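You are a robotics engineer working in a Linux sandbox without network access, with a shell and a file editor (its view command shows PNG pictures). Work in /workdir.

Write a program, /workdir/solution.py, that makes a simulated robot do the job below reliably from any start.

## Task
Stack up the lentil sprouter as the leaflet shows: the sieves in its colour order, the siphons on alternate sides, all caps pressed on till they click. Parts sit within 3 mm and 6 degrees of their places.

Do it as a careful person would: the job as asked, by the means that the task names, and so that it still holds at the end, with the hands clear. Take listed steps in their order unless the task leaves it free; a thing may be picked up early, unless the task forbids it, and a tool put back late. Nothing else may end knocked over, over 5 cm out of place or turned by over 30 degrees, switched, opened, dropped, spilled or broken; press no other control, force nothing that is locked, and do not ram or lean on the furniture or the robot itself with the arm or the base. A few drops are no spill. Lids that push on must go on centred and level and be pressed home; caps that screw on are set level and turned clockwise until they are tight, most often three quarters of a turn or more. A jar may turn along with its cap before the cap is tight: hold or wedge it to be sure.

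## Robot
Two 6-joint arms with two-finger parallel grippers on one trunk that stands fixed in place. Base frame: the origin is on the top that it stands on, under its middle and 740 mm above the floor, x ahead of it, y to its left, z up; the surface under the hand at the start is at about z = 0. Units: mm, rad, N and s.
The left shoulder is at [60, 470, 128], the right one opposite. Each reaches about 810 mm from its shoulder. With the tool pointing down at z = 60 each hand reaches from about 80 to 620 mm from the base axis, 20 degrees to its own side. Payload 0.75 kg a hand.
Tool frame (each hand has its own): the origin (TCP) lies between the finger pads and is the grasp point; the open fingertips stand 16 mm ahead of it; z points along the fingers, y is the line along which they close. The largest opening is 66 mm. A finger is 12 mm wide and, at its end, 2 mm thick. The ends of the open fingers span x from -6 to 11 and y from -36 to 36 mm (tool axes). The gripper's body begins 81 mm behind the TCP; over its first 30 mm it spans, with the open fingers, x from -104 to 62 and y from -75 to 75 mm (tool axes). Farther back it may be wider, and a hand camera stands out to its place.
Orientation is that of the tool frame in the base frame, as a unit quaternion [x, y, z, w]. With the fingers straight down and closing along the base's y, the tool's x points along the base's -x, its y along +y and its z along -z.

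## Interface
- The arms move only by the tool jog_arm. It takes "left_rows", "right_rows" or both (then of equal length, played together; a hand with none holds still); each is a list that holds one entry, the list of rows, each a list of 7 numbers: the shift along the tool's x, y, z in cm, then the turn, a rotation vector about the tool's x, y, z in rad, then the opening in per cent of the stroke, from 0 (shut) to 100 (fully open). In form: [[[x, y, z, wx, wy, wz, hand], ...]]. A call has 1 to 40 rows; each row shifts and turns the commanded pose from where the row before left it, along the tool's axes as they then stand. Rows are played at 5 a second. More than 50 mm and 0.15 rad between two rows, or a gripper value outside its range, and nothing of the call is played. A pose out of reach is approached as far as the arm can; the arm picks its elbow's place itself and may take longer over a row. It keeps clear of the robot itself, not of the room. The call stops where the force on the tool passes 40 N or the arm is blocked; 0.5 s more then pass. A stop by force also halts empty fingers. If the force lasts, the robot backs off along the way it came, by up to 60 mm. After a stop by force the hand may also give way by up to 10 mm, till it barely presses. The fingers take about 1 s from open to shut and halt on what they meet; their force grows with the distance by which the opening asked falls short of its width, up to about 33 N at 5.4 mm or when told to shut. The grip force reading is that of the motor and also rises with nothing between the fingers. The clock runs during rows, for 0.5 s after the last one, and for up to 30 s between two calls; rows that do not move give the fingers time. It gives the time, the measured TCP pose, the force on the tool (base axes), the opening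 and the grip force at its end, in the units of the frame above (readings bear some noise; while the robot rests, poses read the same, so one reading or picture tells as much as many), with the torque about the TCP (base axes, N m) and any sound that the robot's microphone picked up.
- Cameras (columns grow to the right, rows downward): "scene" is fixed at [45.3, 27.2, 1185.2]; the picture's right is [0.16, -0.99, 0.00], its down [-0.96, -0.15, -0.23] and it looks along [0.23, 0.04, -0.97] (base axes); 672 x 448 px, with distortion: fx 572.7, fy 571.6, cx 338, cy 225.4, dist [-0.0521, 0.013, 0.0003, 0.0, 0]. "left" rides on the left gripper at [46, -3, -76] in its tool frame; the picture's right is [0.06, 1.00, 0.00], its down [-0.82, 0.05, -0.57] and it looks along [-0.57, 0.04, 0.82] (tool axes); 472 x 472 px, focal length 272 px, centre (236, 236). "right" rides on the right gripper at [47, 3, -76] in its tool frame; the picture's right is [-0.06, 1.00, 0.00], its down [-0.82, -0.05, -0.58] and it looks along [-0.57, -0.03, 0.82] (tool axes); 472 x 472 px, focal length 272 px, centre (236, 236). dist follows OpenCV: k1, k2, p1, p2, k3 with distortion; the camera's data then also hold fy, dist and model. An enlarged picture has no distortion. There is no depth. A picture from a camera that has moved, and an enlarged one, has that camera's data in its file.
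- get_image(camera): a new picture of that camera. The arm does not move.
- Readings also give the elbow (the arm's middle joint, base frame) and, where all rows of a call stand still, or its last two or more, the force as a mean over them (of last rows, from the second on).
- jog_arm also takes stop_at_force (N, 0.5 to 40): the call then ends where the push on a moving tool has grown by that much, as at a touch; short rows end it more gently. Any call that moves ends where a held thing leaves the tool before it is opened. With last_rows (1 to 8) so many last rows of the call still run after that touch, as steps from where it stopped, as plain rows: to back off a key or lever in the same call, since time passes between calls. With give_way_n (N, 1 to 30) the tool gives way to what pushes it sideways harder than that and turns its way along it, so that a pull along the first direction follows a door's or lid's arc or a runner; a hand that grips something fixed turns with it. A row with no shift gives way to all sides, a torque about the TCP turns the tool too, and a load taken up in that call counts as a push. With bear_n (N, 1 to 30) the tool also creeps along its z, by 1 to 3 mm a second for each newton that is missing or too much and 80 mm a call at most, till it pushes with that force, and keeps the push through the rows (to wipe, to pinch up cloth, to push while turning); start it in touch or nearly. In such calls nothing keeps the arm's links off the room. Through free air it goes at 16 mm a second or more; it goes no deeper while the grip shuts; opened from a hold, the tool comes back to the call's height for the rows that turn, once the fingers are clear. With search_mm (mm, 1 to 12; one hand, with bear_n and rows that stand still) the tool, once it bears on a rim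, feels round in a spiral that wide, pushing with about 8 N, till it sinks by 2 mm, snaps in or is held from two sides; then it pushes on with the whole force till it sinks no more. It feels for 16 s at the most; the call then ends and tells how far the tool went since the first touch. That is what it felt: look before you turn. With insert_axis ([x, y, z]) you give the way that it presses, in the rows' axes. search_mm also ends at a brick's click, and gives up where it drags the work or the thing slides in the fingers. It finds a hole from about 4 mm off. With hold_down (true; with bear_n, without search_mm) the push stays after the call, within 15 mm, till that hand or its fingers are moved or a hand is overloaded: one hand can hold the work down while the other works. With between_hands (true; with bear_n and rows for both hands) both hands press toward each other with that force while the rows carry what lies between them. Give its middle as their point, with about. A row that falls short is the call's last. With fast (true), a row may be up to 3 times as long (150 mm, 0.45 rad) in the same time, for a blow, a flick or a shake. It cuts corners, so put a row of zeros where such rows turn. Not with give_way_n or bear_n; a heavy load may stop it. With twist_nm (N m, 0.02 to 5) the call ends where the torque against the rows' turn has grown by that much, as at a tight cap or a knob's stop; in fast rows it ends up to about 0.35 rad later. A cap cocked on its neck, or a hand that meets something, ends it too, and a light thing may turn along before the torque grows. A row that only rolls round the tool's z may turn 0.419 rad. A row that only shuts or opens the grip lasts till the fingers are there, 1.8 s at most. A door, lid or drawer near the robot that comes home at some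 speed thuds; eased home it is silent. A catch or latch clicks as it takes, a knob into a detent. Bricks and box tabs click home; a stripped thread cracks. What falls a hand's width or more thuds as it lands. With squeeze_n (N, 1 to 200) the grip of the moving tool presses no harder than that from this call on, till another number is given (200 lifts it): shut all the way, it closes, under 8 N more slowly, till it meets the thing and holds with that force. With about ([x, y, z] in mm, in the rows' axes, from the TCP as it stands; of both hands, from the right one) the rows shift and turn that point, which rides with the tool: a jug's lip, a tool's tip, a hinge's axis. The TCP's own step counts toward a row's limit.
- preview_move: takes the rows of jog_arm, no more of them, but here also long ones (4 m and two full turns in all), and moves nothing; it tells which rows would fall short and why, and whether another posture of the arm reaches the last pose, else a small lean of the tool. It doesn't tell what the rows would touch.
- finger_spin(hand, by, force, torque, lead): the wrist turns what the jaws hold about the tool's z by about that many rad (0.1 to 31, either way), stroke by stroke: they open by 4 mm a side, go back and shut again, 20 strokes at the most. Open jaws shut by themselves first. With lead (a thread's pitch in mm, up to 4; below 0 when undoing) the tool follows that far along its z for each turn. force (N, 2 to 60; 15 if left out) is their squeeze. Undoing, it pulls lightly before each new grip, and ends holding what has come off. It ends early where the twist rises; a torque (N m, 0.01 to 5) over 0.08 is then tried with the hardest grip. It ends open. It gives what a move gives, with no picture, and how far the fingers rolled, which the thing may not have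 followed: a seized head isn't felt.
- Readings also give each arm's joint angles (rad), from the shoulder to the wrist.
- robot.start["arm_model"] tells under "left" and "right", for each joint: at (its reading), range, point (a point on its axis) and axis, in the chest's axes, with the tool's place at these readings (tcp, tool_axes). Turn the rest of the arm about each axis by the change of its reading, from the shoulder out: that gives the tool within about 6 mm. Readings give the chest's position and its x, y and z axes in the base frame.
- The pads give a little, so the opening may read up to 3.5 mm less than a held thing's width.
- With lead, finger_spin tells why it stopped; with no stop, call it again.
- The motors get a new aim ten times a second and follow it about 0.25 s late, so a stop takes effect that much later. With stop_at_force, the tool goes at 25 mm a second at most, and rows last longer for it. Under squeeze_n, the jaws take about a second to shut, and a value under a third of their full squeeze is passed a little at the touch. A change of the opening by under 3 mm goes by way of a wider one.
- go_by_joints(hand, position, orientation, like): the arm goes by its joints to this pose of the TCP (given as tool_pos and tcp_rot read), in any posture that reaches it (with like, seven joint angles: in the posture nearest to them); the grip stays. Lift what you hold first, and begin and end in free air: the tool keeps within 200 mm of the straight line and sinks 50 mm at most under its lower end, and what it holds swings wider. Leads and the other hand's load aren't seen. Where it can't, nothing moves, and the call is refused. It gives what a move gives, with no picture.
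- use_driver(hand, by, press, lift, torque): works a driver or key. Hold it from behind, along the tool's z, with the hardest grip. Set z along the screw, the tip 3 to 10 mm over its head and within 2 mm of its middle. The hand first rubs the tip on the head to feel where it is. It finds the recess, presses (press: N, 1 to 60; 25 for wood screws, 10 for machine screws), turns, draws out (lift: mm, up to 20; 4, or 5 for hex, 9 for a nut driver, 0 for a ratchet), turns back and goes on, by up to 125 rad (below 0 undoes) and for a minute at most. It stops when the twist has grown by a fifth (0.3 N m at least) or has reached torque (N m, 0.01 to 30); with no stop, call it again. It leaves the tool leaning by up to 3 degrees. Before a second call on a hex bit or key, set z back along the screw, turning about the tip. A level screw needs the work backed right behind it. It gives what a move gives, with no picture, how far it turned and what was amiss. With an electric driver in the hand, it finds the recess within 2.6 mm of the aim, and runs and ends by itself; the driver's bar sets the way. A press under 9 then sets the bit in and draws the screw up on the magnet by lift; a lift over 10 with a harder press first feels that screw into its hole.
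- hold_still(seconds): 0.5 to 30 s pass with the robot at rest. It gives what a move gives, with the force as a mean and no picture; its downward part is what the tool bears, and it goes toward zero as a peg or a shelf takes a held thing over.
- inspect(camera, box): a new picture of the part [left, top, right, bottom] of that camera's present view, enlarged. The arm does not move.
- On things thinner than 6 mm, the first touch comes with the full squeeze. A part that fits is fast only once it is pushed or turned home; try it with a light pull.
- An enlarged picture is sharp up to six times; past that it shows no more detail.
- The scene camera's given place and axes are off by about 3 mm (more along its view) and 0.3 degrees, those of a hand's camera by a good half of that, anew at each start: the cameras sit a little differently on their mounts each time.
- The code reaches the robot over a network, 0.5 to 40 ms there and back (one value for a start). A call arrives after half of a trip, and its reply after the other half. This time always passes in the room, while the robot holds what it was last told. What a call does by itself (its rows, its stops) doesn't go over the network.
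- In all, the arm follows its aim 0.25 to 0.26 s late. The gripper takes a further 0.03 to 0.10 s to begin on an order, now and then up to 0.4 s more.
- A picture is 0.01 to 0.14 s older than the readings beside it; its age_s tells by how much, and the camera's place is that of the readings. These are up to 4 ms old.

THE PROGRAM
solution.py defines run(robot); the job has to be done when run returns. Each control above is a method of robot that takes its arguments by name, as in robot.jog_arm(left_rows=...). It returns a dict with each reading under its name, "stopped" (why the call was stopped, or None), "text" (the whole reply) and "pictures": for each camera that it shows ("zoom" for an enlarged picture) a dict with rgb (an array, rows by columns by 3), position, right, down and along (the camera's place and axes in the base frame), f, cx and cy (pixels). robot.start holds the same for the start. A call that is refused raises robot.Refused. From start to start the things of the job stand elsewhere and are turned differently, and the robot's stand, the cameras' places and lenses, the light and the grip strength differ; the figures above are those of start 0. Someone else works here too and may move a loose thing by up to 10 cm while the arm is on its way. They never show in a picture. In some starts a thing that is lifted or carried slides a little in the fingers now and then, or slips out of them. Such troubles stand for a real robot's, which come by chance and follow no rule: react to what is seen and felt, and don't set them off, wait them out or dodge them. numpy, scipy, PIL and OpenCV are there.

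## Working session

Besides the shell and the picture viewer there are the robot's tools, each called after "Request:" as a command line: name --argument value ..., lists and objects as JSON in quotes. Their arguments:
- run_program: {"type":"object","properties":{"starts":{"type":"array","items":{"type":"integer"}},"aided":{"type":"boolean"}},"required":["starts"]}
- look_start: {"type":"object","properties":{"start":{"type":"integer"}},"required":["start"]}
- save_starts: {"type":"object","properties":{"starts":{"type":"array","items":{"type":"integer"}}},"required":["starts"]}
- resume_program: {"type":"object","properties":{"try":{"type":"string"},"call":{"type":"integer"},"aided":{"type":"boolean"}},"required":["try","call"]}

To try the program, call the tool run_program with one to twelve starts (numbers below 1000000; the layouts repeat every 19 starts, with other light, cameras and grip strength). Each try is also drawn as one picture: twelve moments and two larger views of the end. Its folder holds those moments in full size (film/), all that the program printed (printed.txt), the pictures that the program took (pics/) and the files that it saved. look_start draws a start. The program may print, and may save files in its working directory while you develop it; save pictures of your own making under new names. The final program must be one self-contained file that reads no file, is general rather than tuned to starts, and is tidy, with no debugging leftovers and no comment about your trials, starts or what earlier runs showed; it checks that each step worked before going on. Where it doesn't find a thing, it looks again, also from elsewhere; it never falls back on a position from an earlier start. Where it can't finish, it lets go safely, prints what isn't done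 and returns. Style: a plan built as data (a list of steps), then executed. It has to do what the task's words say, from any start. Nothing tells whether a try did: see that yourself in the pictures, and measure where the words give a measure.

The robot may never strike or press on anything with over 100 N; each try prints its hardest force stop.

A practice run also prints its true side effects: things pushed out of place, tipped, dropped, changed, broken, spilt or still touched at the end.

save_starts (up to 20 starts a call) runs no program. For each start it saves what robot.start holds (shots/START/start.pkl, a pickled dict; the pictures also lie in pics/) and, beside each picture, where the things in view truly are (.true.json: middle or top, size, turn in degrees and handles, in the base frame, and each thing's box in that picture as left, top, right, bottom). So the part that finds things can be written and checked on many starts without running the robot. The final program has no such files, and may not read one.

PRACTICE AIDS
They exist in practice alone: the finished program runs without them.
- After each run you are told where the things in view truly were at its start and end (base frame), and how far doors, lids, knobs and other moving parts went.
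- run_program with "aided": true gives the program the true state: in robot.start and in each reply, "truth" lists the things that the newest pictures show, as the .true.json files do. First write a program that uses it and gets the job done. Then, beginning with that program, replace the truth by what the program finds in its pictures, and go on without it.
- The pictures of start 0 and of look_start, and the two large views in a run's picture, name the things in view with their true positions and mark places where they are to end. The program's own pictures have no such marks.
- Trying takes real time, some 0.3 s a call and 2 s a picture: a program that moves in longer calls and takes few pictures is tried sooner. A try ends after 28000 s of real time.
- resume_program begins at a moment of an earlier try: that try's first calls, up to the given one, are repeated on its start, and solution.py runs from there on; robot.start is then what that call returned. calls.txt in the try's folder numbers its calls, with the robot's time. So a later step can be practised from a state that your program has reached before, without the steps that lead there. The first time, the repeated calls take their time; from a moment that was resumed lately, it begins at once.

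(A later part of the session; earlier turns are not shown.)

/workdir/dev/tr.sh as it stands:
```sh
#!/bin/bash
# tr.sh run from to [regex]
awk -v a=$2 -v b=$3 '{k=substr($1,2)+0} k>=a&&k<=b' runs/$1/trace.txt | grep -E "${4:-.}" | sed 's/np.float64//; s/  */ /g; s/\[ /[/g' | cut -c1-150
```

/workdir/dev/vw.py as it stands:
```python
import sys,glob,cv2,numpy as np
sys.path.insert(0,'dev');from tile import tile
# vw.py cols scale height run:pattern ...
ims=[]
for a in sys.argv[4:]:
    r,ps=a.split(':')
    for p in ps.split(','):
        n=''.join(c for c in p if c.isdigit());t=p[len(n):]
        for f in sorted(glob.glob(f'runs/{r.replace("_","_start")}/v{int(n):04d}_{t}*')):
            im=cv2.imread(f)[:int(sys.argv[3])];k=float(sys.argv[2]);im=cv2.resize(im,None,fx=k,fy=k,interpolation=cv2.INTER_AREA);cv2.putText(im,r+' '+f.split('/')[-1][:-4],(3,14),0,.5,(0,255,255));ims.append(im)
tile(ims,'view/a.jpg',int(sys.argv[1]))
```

View /workdir/view/a.jpg

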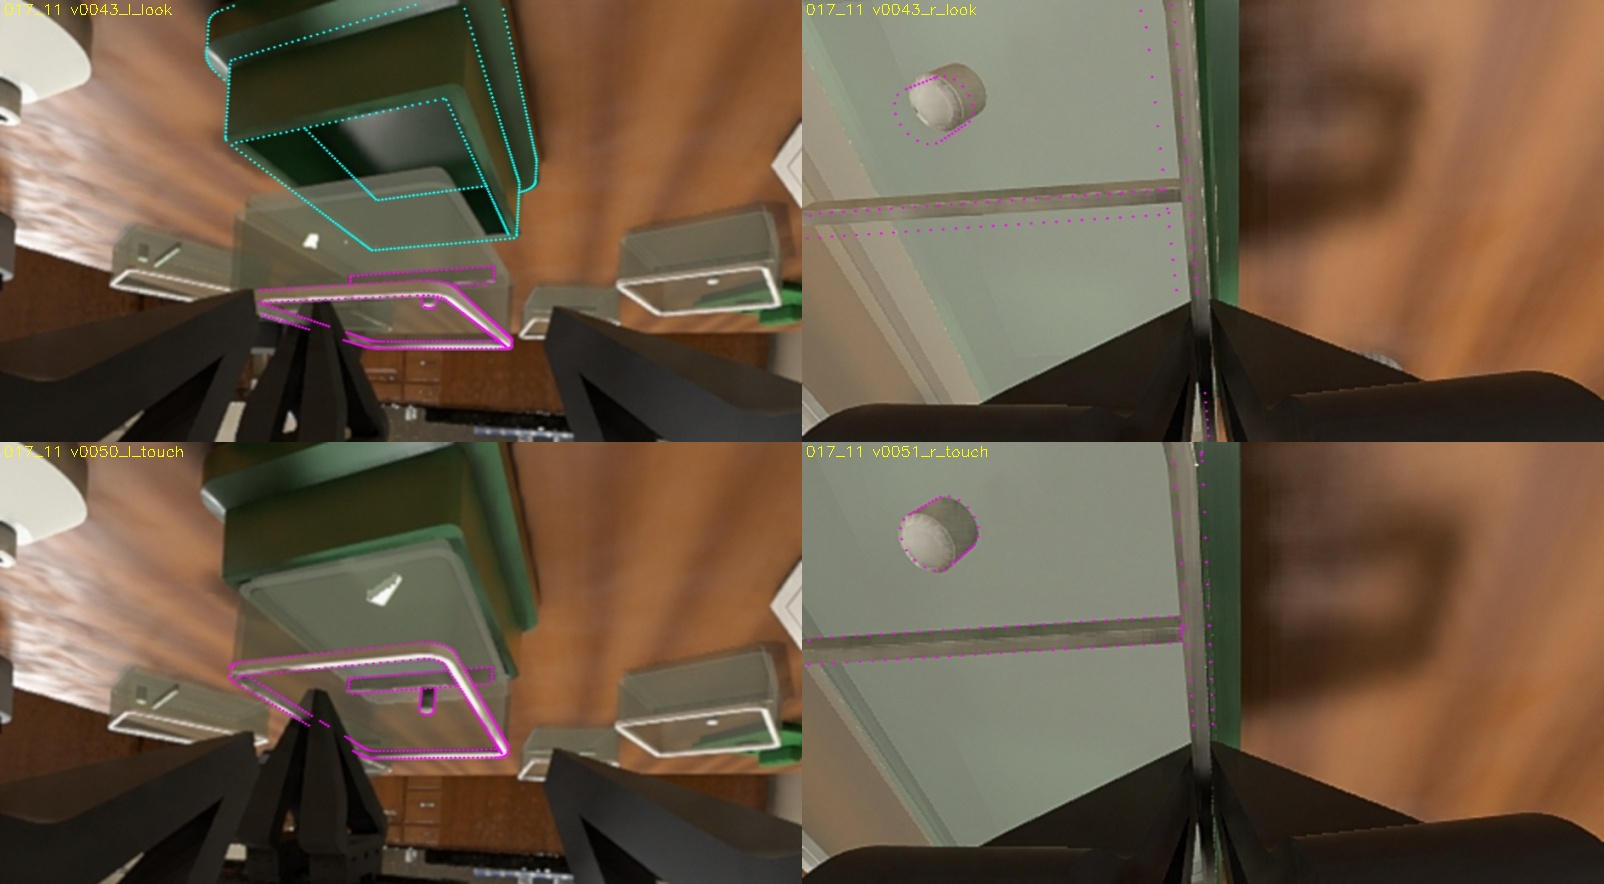

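```bash
cd /workdir && dev/tr.sh 017_start2 30 95 "misfit.*err|moved|base|route" | uniq | head -24; echo; dev/tr.sh 017_start0 30 400 "misfit.*err|moved|STEP" | uniq | head -60
```

```text
[34] route tray [422.19 -175.83 0.16] 1.0252309899917502 ('right', (12, (0.13962634015954636)))
[43] base H drip 0.85/0.87
[46] misfit [1.94 -0.7 27.23 -0.25 0.27 0.43] 27.7 err [2.98 1.38 1.23] tilt 1
[49] misfit [1.18 1.8 16.74 -0. -0.09 -0.13] 16.8 err [3.09 2.8 1.74] tilt 0
[53] misfit [1.8 1.9 7.52 0.91 -0.75 -0.13] 8.9 err [2.48 2.58 1.51] tilt 1
[56] misfit [2.15 2.41 6.69 0.52 -0.93 0.04] 7.9 err [3.77 3.22 0.69] tilt 1
[60] misfit [-1.27 -0.05 15.52 -0.1 0.05 0.12] 15.6 err [3.69 2.98 1.52] tilt 0
[62] misfit [0.35 1.18 9.06 0.92 -0.54 -0.13] 10.4 err [3.11 3.86 2.06] tilt 0
[65] misfit [0.76 1.09 8.36 0.51 -0.42 -0.06] 9.2 err [3.55 2.91 1.36] tilt 1
[69] misfit [-0.82 -0.28 17.92 0.06 -0.23 0.02] 18.1 err [4.04 3.69 0.92] tilt 0
[71] misfit [-0.69 1.73 8.71 0.97 -0.51 0.1 ] 10.0 err [4.08 3.39 1.71] tilt 0
[74] misfit [-0.67 1.52 8.42 0.53 -0.4 -0.09] 9.2 err [3.13 3.33 1.42] tilt 0
[78] misfit [-1.62 -1.72 14.85 -0.01 0.1 0.08] 14.9 err [3.36 3.29 1.85] tilt 0
[80] misfit [-0.51 -0.05 9.33 0.69 -0.58 -0.07] 10.4 err [3.23 3.71 2.33] tilt 0
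[83] misfit [-0.02 0.54 8.51 0.56 -0.66 -0.38] 9.5 err [3.69 3.34 1.51] tilt 1
[87] moved tray 0.71549486888365
[87] misfit [-2.96 -2.48 14.49 -0.24 0.06 0.3 ] 14.8 err [4. 3.61 1.49] tilt 1
[89] misfit [-1.01 -0.52 8.97 0.9 -0.41 -0.1 ] 10.2 err [3.78 4.17 1.97] tilt 0
[92] misfit [-0.41 0.2 8.66 0.64 -0.84 -0.14] 9.9 err [4.23 3.98 0.66] tilt 1

[33] STEP tray 1 76.0 60
[70] STEP green sieve 134.9 68
[104] STEP siphon cap 1 182.4 71
[117] moved siphon cap 0.7296480540403473
[125] STEP tray 2 226.5 77
[141] misfit [1.06 2.54 35.89 1.49 -0.32 -0.01] 37.6 err [0.96 -0.18 -0.12] tilt 1
[144] moved tray 0.6661068927299756
[144] misfit [1.22 -2.23 18.37 0.01 -0.27 -0.15] 18.6 err [0.14 -1.43 0.37] tilt 1
[149] misfit [0.01 -0.15 0.47 -0.08 -0.01 0.24] 0.6 err [0.03 -0.32 0.47] tilt 1
[151] misfit [-0.44 0.25 0.75 -1.57 0.12 0.26] 2.5 err [-0.39 0.62 0.74] tilt 1
[155] misfit [-0.32 -0.32 -0.08 0.48 -0.13 0.18] 0.5 err [-0.36 -1.65 -0.09] tilt 0
[156] STEP orange sieve 277.9 83
[171] misfit [2.75 -3.67 53.93 0.13 -0.16 -3.18] 54.1 err [-0.08 0.73 0.23] tilt 0
[174] misfit [-0.29 1.26 42.18 0.08 0.17 -0.42] 42.3 err [-0.06 0.67 0.47] tilt 0
[178] misfit [-0.9 1.89 26.53 -0.44 -0.2 -0.31] 26.9 err [-0.73 1.38 0.84] tilt 0
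[181] misfit [0.11 0.23 0.55 -0.01 -0.12 -0.02] 0.6 err [-0.71 -0.34 0.85] tilt 0
[183] moved orange sieve 0.6608713495065777
[183] misfit [0.48 0.59 -0.23 -0.48 0.28 -0.47] 0.3 err [-0.27 0.09 0.08] tilt 0
[187] misfit [-0.94 -1.31 0.66 -0.49 0.8 -0.28] 1.5 err [0.4 0.2 0.96] tilt 0
[188] STEP siphon cap 2 322.7 87
[201] moved siphon cap 0.6331512685666301
[201] misfit [0.72 -1.06 30.53 -9.68 -1.61 -0.57] 31.8 err [-1.01 1.48 -1.12] tilt 1
[204] moved siphon cap 0.7802780378404034
[204] misfit [1.18 2.31 23.31 4.75 0.78 0.37] 23.9 err [-0.1 0.57 -0.26] tilt 10
[209] misfit [-0.95 -1.56 0.13 -0.24 -0.83 -0.29] 0.2 err [-1.48 -1.51 -0.41] tilt 3
[211] STEP tray 3 367.8 92
[228] misfit [-2.91 -0.24 35.76 1.24 0.66 0. ] 37.5 err [-0.71 0.2 0.75] tilt 1
[231] misfit [-2.5 -1.95 20.91 -0.31 -0.14 -0.12] 21.3 err [-0.57 1.03 0.91] tilt 1
[236] misfit [-0.3 -2.03 3.42 0.19 0.14 -0.47] 3.7 err [-0.28 0.78 -0.58] tilt 3
[239] misfit [-0.65 -0.54 4.28 -2.83 0.01 0.27] 7.2 err [-0.67 0.32 0.26] tilt 3
[243] misfit [-2.83 -1.55 26. 0.51 -0.43 -0.11] 26.8 err [-0. -0.83 -0. ] tilt 1
[248] misfit [-0.63 -0.64 1.85 0.05 -0.35 -0.09] 2.2 err [0.23 -0.76 -0.15] tilt 1
[251] misfit [-0.46 -1.01 2.89 -0.21 -0.5 -0.12] 3.4 err [0.35 -2.03 0.89] tilt 1
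[255] misfit [-0.53 -0.25 -0.5 -0.57 0.31 0.06] 0.3 err [-0.45 -1.15 -0.5 ] tilt 0
[256] STEP blue sieve 435.4 99
[271] misfit [0.86 -2.85 51.61 -0.68 -0.12 -0.25] 52.1 err [0.77 0.86 0.01] tilt 0
[274] misfit [-0.53 0.54 37.76 0.41 0.38 -0.26] 38.3 err [0.45 1.07 0.17] tilt 1
[278] misfit [-0.43 0.77 26.83 2.39 0.4 0.68] 28.6 err [0.55 0.99 1.22] tilt 0
[280] misfit [0.51 0.07 2.2 -0.21 0.09 -0.19] 2.4 err [0.44 -0.29 1.61] tilt 2
[283] misfit [0.42 0.65 -0.08 -0.43 0.1 -0.79] 0.3 err [0.35 1.31 0.32] tilt 0
[287] misfit [0.79 0.84 0.04 -0.74 0.1 -0.85] 0.6 err [0.73 1.56 0.44] tilt 0
[288] STEP siphon cap 3 483.2 102
[301] misfit [2.79 2.13 31.97 0.52 0.64 0.13] 32.1 err [0.95 0.05 -1.69] tilt 1
[304] moved siphon cap 0.723676940112112
[304] misfit [1.54 -1.83 22.41 -3.86 -1.34 -0.25] 22.9 err [0.4 0.78 -2.26] tilt 1
[310] misfit [0.81 -2.1 -1.7 -1.07 -0.59 0.11] -1.5 err [0.8 -1.94 -2.35] tilt 2
[312] STEP tray 4 528.8 107
[328] misfit [2.21 -0.08 27.59 0.52 0.14 0.11] 28.2 err [-0.62 -3.2 -0.41] tilt 0
[331] misfit [-0.97 -0.01 16.35 -0.24 0.32 -0.18] 16.8 err [-0.75 -3.87 0.35] tilt 1
[334] misfit [-0.32 -1.4 3.43 -0.56 -0.17 -0.21] 4.1 err [-1.27 -5.15 -0.57] tilt 3
[337] misfit [0.51 4.08 3.02 3.68 -0.44 -0.1 ] 7.1 err [-0.53 -1.15 -1.02] tilt 3
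[341] misfit [0.19 4.67 16.31 -1.48 -0.38 0.29] 18.1 err [0.17 2.23 0.31] tilt 0
[343] misfit [-0.3 -0.86 -0.66 -0.03 0.02 -0.01] -0.6 err [-1.18 -0.8 -0.66] tilt 0
[345] misfit [0.3 0.63 -0.57 0.27 -0.03 -0.02] -0.3 err [0.42 0.58 -0.57] tilt 0
[349] misfit [0.2 -0.78 -0.19 0.31 -0.25 0.08] 0.3 err [0.23 -0.84 -0.19] tilt 0
[350] STEP yellow sieve 586.2 113
[365] moved yellow sieve 0.41578691328610823
```

```bash
cd /workdir && python3 dev/vw.py 2 1 480 017_2:43,49 017_0:328,204
```

```text
(no output)
```

View /workdir/view/a.jpg

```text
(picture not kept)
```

```bash
cd /workdir && ls && wc -l src/*.py dev/*.py && cat src/a_geom.py src/b_shape.py
```

```text
all.py
dev
pics
runs
shots
solution.py
src
start0
view
    92 src/a_geom.py
   170 src/b_shape.py
   252 src/c_fit.py
   224 src/d_arm.py
    83 src/e_belief.py
   255 src/f_cell.py
   234 src/g_plan.py
   302 src/h_skills.py
   243 src/i_job.py
    18 dev/c1.py
    42 dev/c2.py
    23 dev/d1.py
    20 dev/d2.py
    18 dev/d3.py
    14 dev/d4.py
    21 dev/e1.py
    29 dev/e2.py
    36 dev/e3.py
    24 dev/e4.py
    23 dev/e5.py
    20 dev/e6.py
    35 dev/finger.py
    16 dev/finger2.py
    22 dev/k7.py
    15 dev/kin1.py
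    25 dev/kin2.py
    19 dev/kin3.py
    19 dev/kin4.py
     9 dev/kin5.py
    20 dev/kin6.py
    14 dev/l1.py
    14 dev/l2.py
    24 dev/leaf0.py
    90 dev/lib0.py
    23 dev/main.py
    35 dev/mock.py
    12 dev/mont.py
    34 dev/p1.py
    30 dev/play.py
    16 dev/plot.py
    51 dev/rec.py
    25 dev/regress.py
    25 dev/rp.py
    13 dev/s1.py
    19 dev/s2.py
    37 dev/s3.py
    67 dev/shapefit.py
    14 dev/stiff.py
    19 dev/sum.py
    15 dev/tile.py
    41 dev/truepose.py
    11 dev/vw.py
  2952 total
import itertools
from dataclasses import dataclass
from functools import cache

import cv2
import numpy as np
from scipy.linalg import block_diag
from scipy.spatial.transform import Rotation

# ---------------------------------------------------------------- poses (mm, rad)

UP = np.array([0.0, 0.0, 1.0])
DEG = np.pi / 180
norm = np.linalg.norm
inv = np.linalg.inv


def rot(vector):
    return cv2.Rodrigues(np.asarray(vector, float))[0]


def rotvec(matrix):
    return Rotation.from_matrix(matrix[:3, :3]).as_rotvec()


def pose(place=(0, 0, 0), turn=None):
    result = np.eye(4)
    result[:3, 3] = place
    if turn is not None:
        result[:3, :3] = turn
    return result


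def flat(x, y, z=0.0, yaw=0.0):
    return pose((x, y, z), rot(UP * yaw))


def shifted(frame, by):
    return pose(by) @ frame


def apply(frame, points):
    return np.asarray(points, float) @ frame[:3, :3].T + frame[:3, 3]


def yaw_of(frame):
    return np.arctan2(frame[1, 0], frame[0, 0])


def tilt_of(frame):
    return np.arccos(np.clip(frame[2, 2], -1, 1))


def wrap(angle, period=2 * np.pi):
    return (angle + period / 2) % period - period / 2


def unit(vectors):
    return vectors / np.maximum(norm(vectors, axis=-1, keepdims=True), 1e-9)


def nudged(frame, step):
    """The frame shifted by step[:3] and turned about its own origin by step[3:]."""
    return pose(frame[:3, 3] + step[:3], rot(step[3:]) @ frame[:3, :3])


def offset(frame, origin):
    """The step that nudges origin onto frame."""
    return np.r_[frame[:3, 3] - origin[:3, 3], rotvec(frame[:3, :3] @ origin[:3, :3].T)]


def skew(v):
    return np.array([[0, -v[2], v[1]], [v[2], 0, -v[0]], [-v[1], v[0], 0.0]])


def lever(arm):
    """Carries a small step of a rigid body to a point that lies arm further on."""
    result = np.eye(6)
    result[:3, 3:] = -skew(arm)
    return result


def spread(shift, turn):
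    """A covariance of small steps from standard deviations, each one number or three."""
    return np.diag(np.r_[np.ones(3) * shift, np.ones(3) * turn] ** 2)


def twice(turn):
    """Turns both halves of a small step into other axes."""
    return np.kron(np.eye(2), turn[:3, :3])


# ---------------------------------------------------------------- shapes of the parts

class Solid:
    """A convex profile of (radius, height) points swept round a rectangle or a point."""

    def __init__(self, profile, core=(0, 0), x=0.0):
        self.profile = np.array(profile, float)
        self.core = np.array(core, float)
        self.centre = np.array([x, 0.0])
        sides = unit(np.roll(self.profile, -1, 0) - self.profile)
        self.normals = np.c_[sides[:, 1], -sides[:, 0]]
        self.limits = (self.normals * self.profile).sum(1)
        self.rings = [np.vstack(columns) for columns in zip(*[
            self.ring(i) for i, (radius, _) in enumerate(self.profile) if radius > FILLED])]

    def ring(self, index):
        """Points along one edge, their tangents and the normals of the two faces there."""
        radius, height = self.profile[index]
        places, outward = [], []
        for quarter, signs in enumerate(QUARTERS):
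            out = np.array([np.cos(quarter * np.pi / 2), np.sin(quarter * np.pi / 2)])
            reach = self.core[1 - quarter % 2] + min(radius, 0)
            for along in spaced(-reach, reach, 2.5):
                places.append(out * (self.core + radius) + along * np.array([-out[1], out[0]]))
                outward.append(out)
            for angle in spaced(0, np.pi / 2, 1.5 / max(radius, 0.1)) + quarter * np.pi / 2:
                outward.append(np.array([np.cos(angle), np.sin(angle)]))
                places.append(self.core * signs + radius * outward[-1])
        outward, ones = np.array(outward), np.ones(len(places))
        faces = [np.c_[outward * n[0], ones * n[1]] for n in self.normals[[index - 1, index]]]
        return (np.c_[places + self.centre, ones * height],
                np.c_[-outward[:, 1], outward[:, 0], 0 * ones], *faces)

    def outline(self, eye):
        """Points, tangents and outward normals of the contour as seen from eye."""
        points, tangents, before, after = self.rings
        rays = eye - points
        turning = (rays * before).sum(1) * (rays * after).sum(1) < 0
        pieces = [(points[turning], tangents[turning], (before + after)[turning])]
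        for low, high, normal in zip(self.profile, np.roll(self.profile, -1, 0), self.normals):
            if abs(normal[0]) < 0.3 or min(low[0], high[0]) <= 0 or norm(high - low) < 2.5:
                continue
            for signs, side in itertools.product(QUARTERS, (1, -1)):
                corner = self.centre + self.core * signs
                toward = eye[:2] - corner
                cosine = (low[0] - normal[1] * (eye[2] - low[1]) / normal[0]) / norm(toward)
                angle = np.arctan2(toward[1], toward[0]) + side * np.arccos(np.clip(cosine, -1, 1))
                out = np.array([np.cos(angle), np.sin(angle)])
                if abs(cosine) < 1 and (out * signs > 0).all():
                    a, b = (np.r_[corner + out * end[0], end[1]] for end in (low, high))
                    shares = spaced(0, 1, 1.5 / norm(b - a))[:, None]
                    pieces.append((a + shares * (b - a), unit(b - a) + 0 * shares,
                                   np.r_[out * normal[0], normal[1]] + 0 * shares))
        return [np.vstack(columns) for columns in zip(*pieces)]

    def distance(self, points):
        """About how far points lie outside the solid; below zero inside."""
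        dx = np.abs(points[..., 0] - self.centre[0]) - self.core[0]
        dy = np.abs(points[..., 1]) - self.core[1]
        radius = np.hypot(np.maximum(dx, 0), np.maximum(dy, 0)) + np.minimum(np.maximum(dx, dy), 0)
        return np.max([radius * n[0] + points[..., 2] * n[1] - limit
                       for n, limit in zip(self.normals, self.limits)], axis=0)

    def hides(self, points, eye, margin):
        """Which points lie behind the solid, grown by margin, as seen from eye."""
        rays = unit(eye - points)
        rays[np.abs(rays) < 1e-6] = 1e-6
        wide = self.core + self.profile[:, 0].max()
        low = np.r_[self.centre - wide, self.profile[:, 1].min()] - max(margin, 0)
        high = np.r_[self.centre + wide, self.profile[:, 1].max()] + max(margin, 0)
        a, b = (low - points) / rays, (high - points) / rays
        enter, leave = np.maximum(np.minimum(a, b).max(1), 0), np.maximum(a, b).min(1)
        crossing = np.flatnonzero(leave > enter)
        lengths = np.linspace(enter[crossing], leave[crossing], 32)[..., None]
        hidden = np.zeros(len(points), bool)
        hidden[crossing] = (self.distance(points[crossing] + lengths * rays[crossing]) < margin).any(0)
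        return hidden


QUARTERS = np.array([(1, 1), (-1, 1), (-1, -1), (1, -1)])
FILLED = -100.0


def spaced(low, high, step):
    count = int(round((high - low) / step))
    return low + (np.arange(count) + 0.5) * (high - low) / max(count, 1)


def block(length, width, corner, bottom, top, bevel=0.0, wall=None, x=0.0):
    """A box with round corners; with wall, only a frame of that thickness."""
    inner = FILLED if wall is None else corner - wall
    profile = [(inner, bottom), (corner, bottom), (corner, top - bevel)]
    profile += [(corner - bevel, top)] if bevel else []
    profile += [(inner + bevel, top), (inner, top - bevel)] if wall and bevel else [(inner, top)]
    return Solid(profile, (length / 2 - corner, width / 2 - corner), x)


def post(width, bottom, top, bevel=0.0, wall=None, x=0.0):
    return block(width, width, width / 2, bottom, top, bevel, wall, x)


# Each colour's hue, as log(red / green) and log(blue / green), and the way in which its
# red, green and blue differ from those of the table.
COLOURS = {"white": ((0.08, -0.12), (-0.45, 0.2, 1)), "red": ((1.1, -0.35), (0.6, -1, -0.3)),
           "green": ((-0.25, -0.42), (-1, 1, 0.2)), "blue": ((-0.2, 0.3), (-1, 0, 1)),
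           "orange": ((0.55, -0.62), (1, 0.3, -0.3)), "purple": ((0.33, 0.33), (-0.3, -0.5, 1)),
           "yellow": ((0.17, -0.88), (0.3, 1, -0.3))}


def hue_of(rgb):
    logs = np.log(rgb + 10)
    return logs[..., ::2] - logs[..., 1:2]


def colour_of(rgb):
    return min(COLOURS, key=lambda colour: norm(hue_of(rgb) - COLOURS[colour][0]))


@dataclass(eq=False)
class Shape:
    name: str
    colour: str
    solids: list            # what stands out from the background
    marks: list = ()        # details that show by their shading alone
    milky: list = ()        # what hardly shows but hides what lies behind it
    clear: list = ()        # what neither shows nor hides
    period: float = 0.0     # the turn after which its outline is the same; 0 if round
    ways: int = 18          # in how many turns about its axis it may be fitted
    level: float = 0.0      # the height of its outline as seen from above

    def __post_init__(self):
        self.tint = unit(np.array(COLOURS[self.colour][1], float))
        self.opaque = [*self.solids, *self.marks]
        self.screens = [*self.opaque, *self.milky]
        whole = [*self.screens, *self.clear]
        self.hull = np.array([[*s.centre, *s.core, *s.profile.min(0), *s.profile.max(0)] for s in whole])
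        self.skin = np.vstack([s.rings[0][::min(7, len(s.rings[0]) // 16)] for s in whole])
        self.girth = (self.hull[:, 3] + self.hull[:, 6]).max()
        self.turns = [flat(0, 0, 0, 2 * np.pi * k / self.ways) for k in range(self.ways)]


RIM, FOOT, FLOOR = 40.0, 7.0, 7.2
SIPHON_X, SIPHON_TOP, BED_X = 42.0, 20.2, -17.6
LID_TOP, HANDLE_X, COLLAR_X, COLLAR_TOP, VENT_X, VENT_TOP = 11.6, 4.9, -35.9, 20.4, 40.1, 20.0
FUNNEL_NECK, FUNNEL_TIP = 31.7, 42.4

PAN = Shape("drip pan", "green",
            [block(123, 88, 2.5, 10.8, RIM, 1.1, 3.9), block(140, 104.7, 12, 0, 10.8)],
            period=np.pi, ways=1, level=8)
TRAY = Shape("tray", "white", [block(120.2, 85.2, 8.6, 36.3, RIM, 0.2, 3.04)],
             [block(2.4, 75.4, 1, FLOOR, 14.5, 0.6, x=23.3), post(7.7, FLOOR, SIPHON_TOP, 1, x=SIPHON_X)],
             [block(113, 78, 5, 0, FLOOR)], [block(120, 85, 8, FOOT, RIM, wall=3)],
             period=np.pi, ways=1, level=39)
LID = Shape("lid", "green", [block(120, 84.9, 2, FOOT, LID_TOP, 1.8), block(112.5, 78.3, 4.2, 0, FOOT)],
            [post(21.7, LID_TOP, COLLAR_TOP, 0.8, 4.6, x=COLLAR_X),
             post(7.7, LID_TOP, VENT_TOP, 1, x=VENT_X),
             block(13.3, 35.2, 4, LID_TOP, 29.3, 2.2, x=HANDLE_X)],
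            period=np.pi, ways=1, level=8)
FUNNEL = Shape("funnel", "white",
               [Solid([(FILLED, 0), (25, 0), (25, 15.2), (9.8, FUNNEL_NECK), (FILLED, FUNNEL_NECK)])],
               [post(12, FUNNEL_NECK, FUNNEL_TIP, 1)], level=10)
CAP = Shape("siphon cap", "red", [post(15, 0, 18.2, 1.5)], level=9)
VENT = Shape("vent cap", "white", [post(21.4, 0, 14.9, 2)], level=7)
LEAFLET = Shape("leaflet", "white", [block(420, 297, 1, -2, 0)], clear=[block(420, 297, 1, -40, 0)])
SIEVES = {colour: Shape(colour + " sieve", colour, [block(76, 76, 5.7, 0, 5)],
                        [post(11.8, 5, 18.4, 0.8)], period=np.pi / 2, ways=2, level=3)
          for colour in ("blue", "green", "orange", "purple", "yellow")}
PARTS = {PAN: 1, TRAY: 5, LID: 1, **dict.fromkeys(SIEVES.values(), 1), FUNNEL: 1, VENT: 1, CAP: 5}
```

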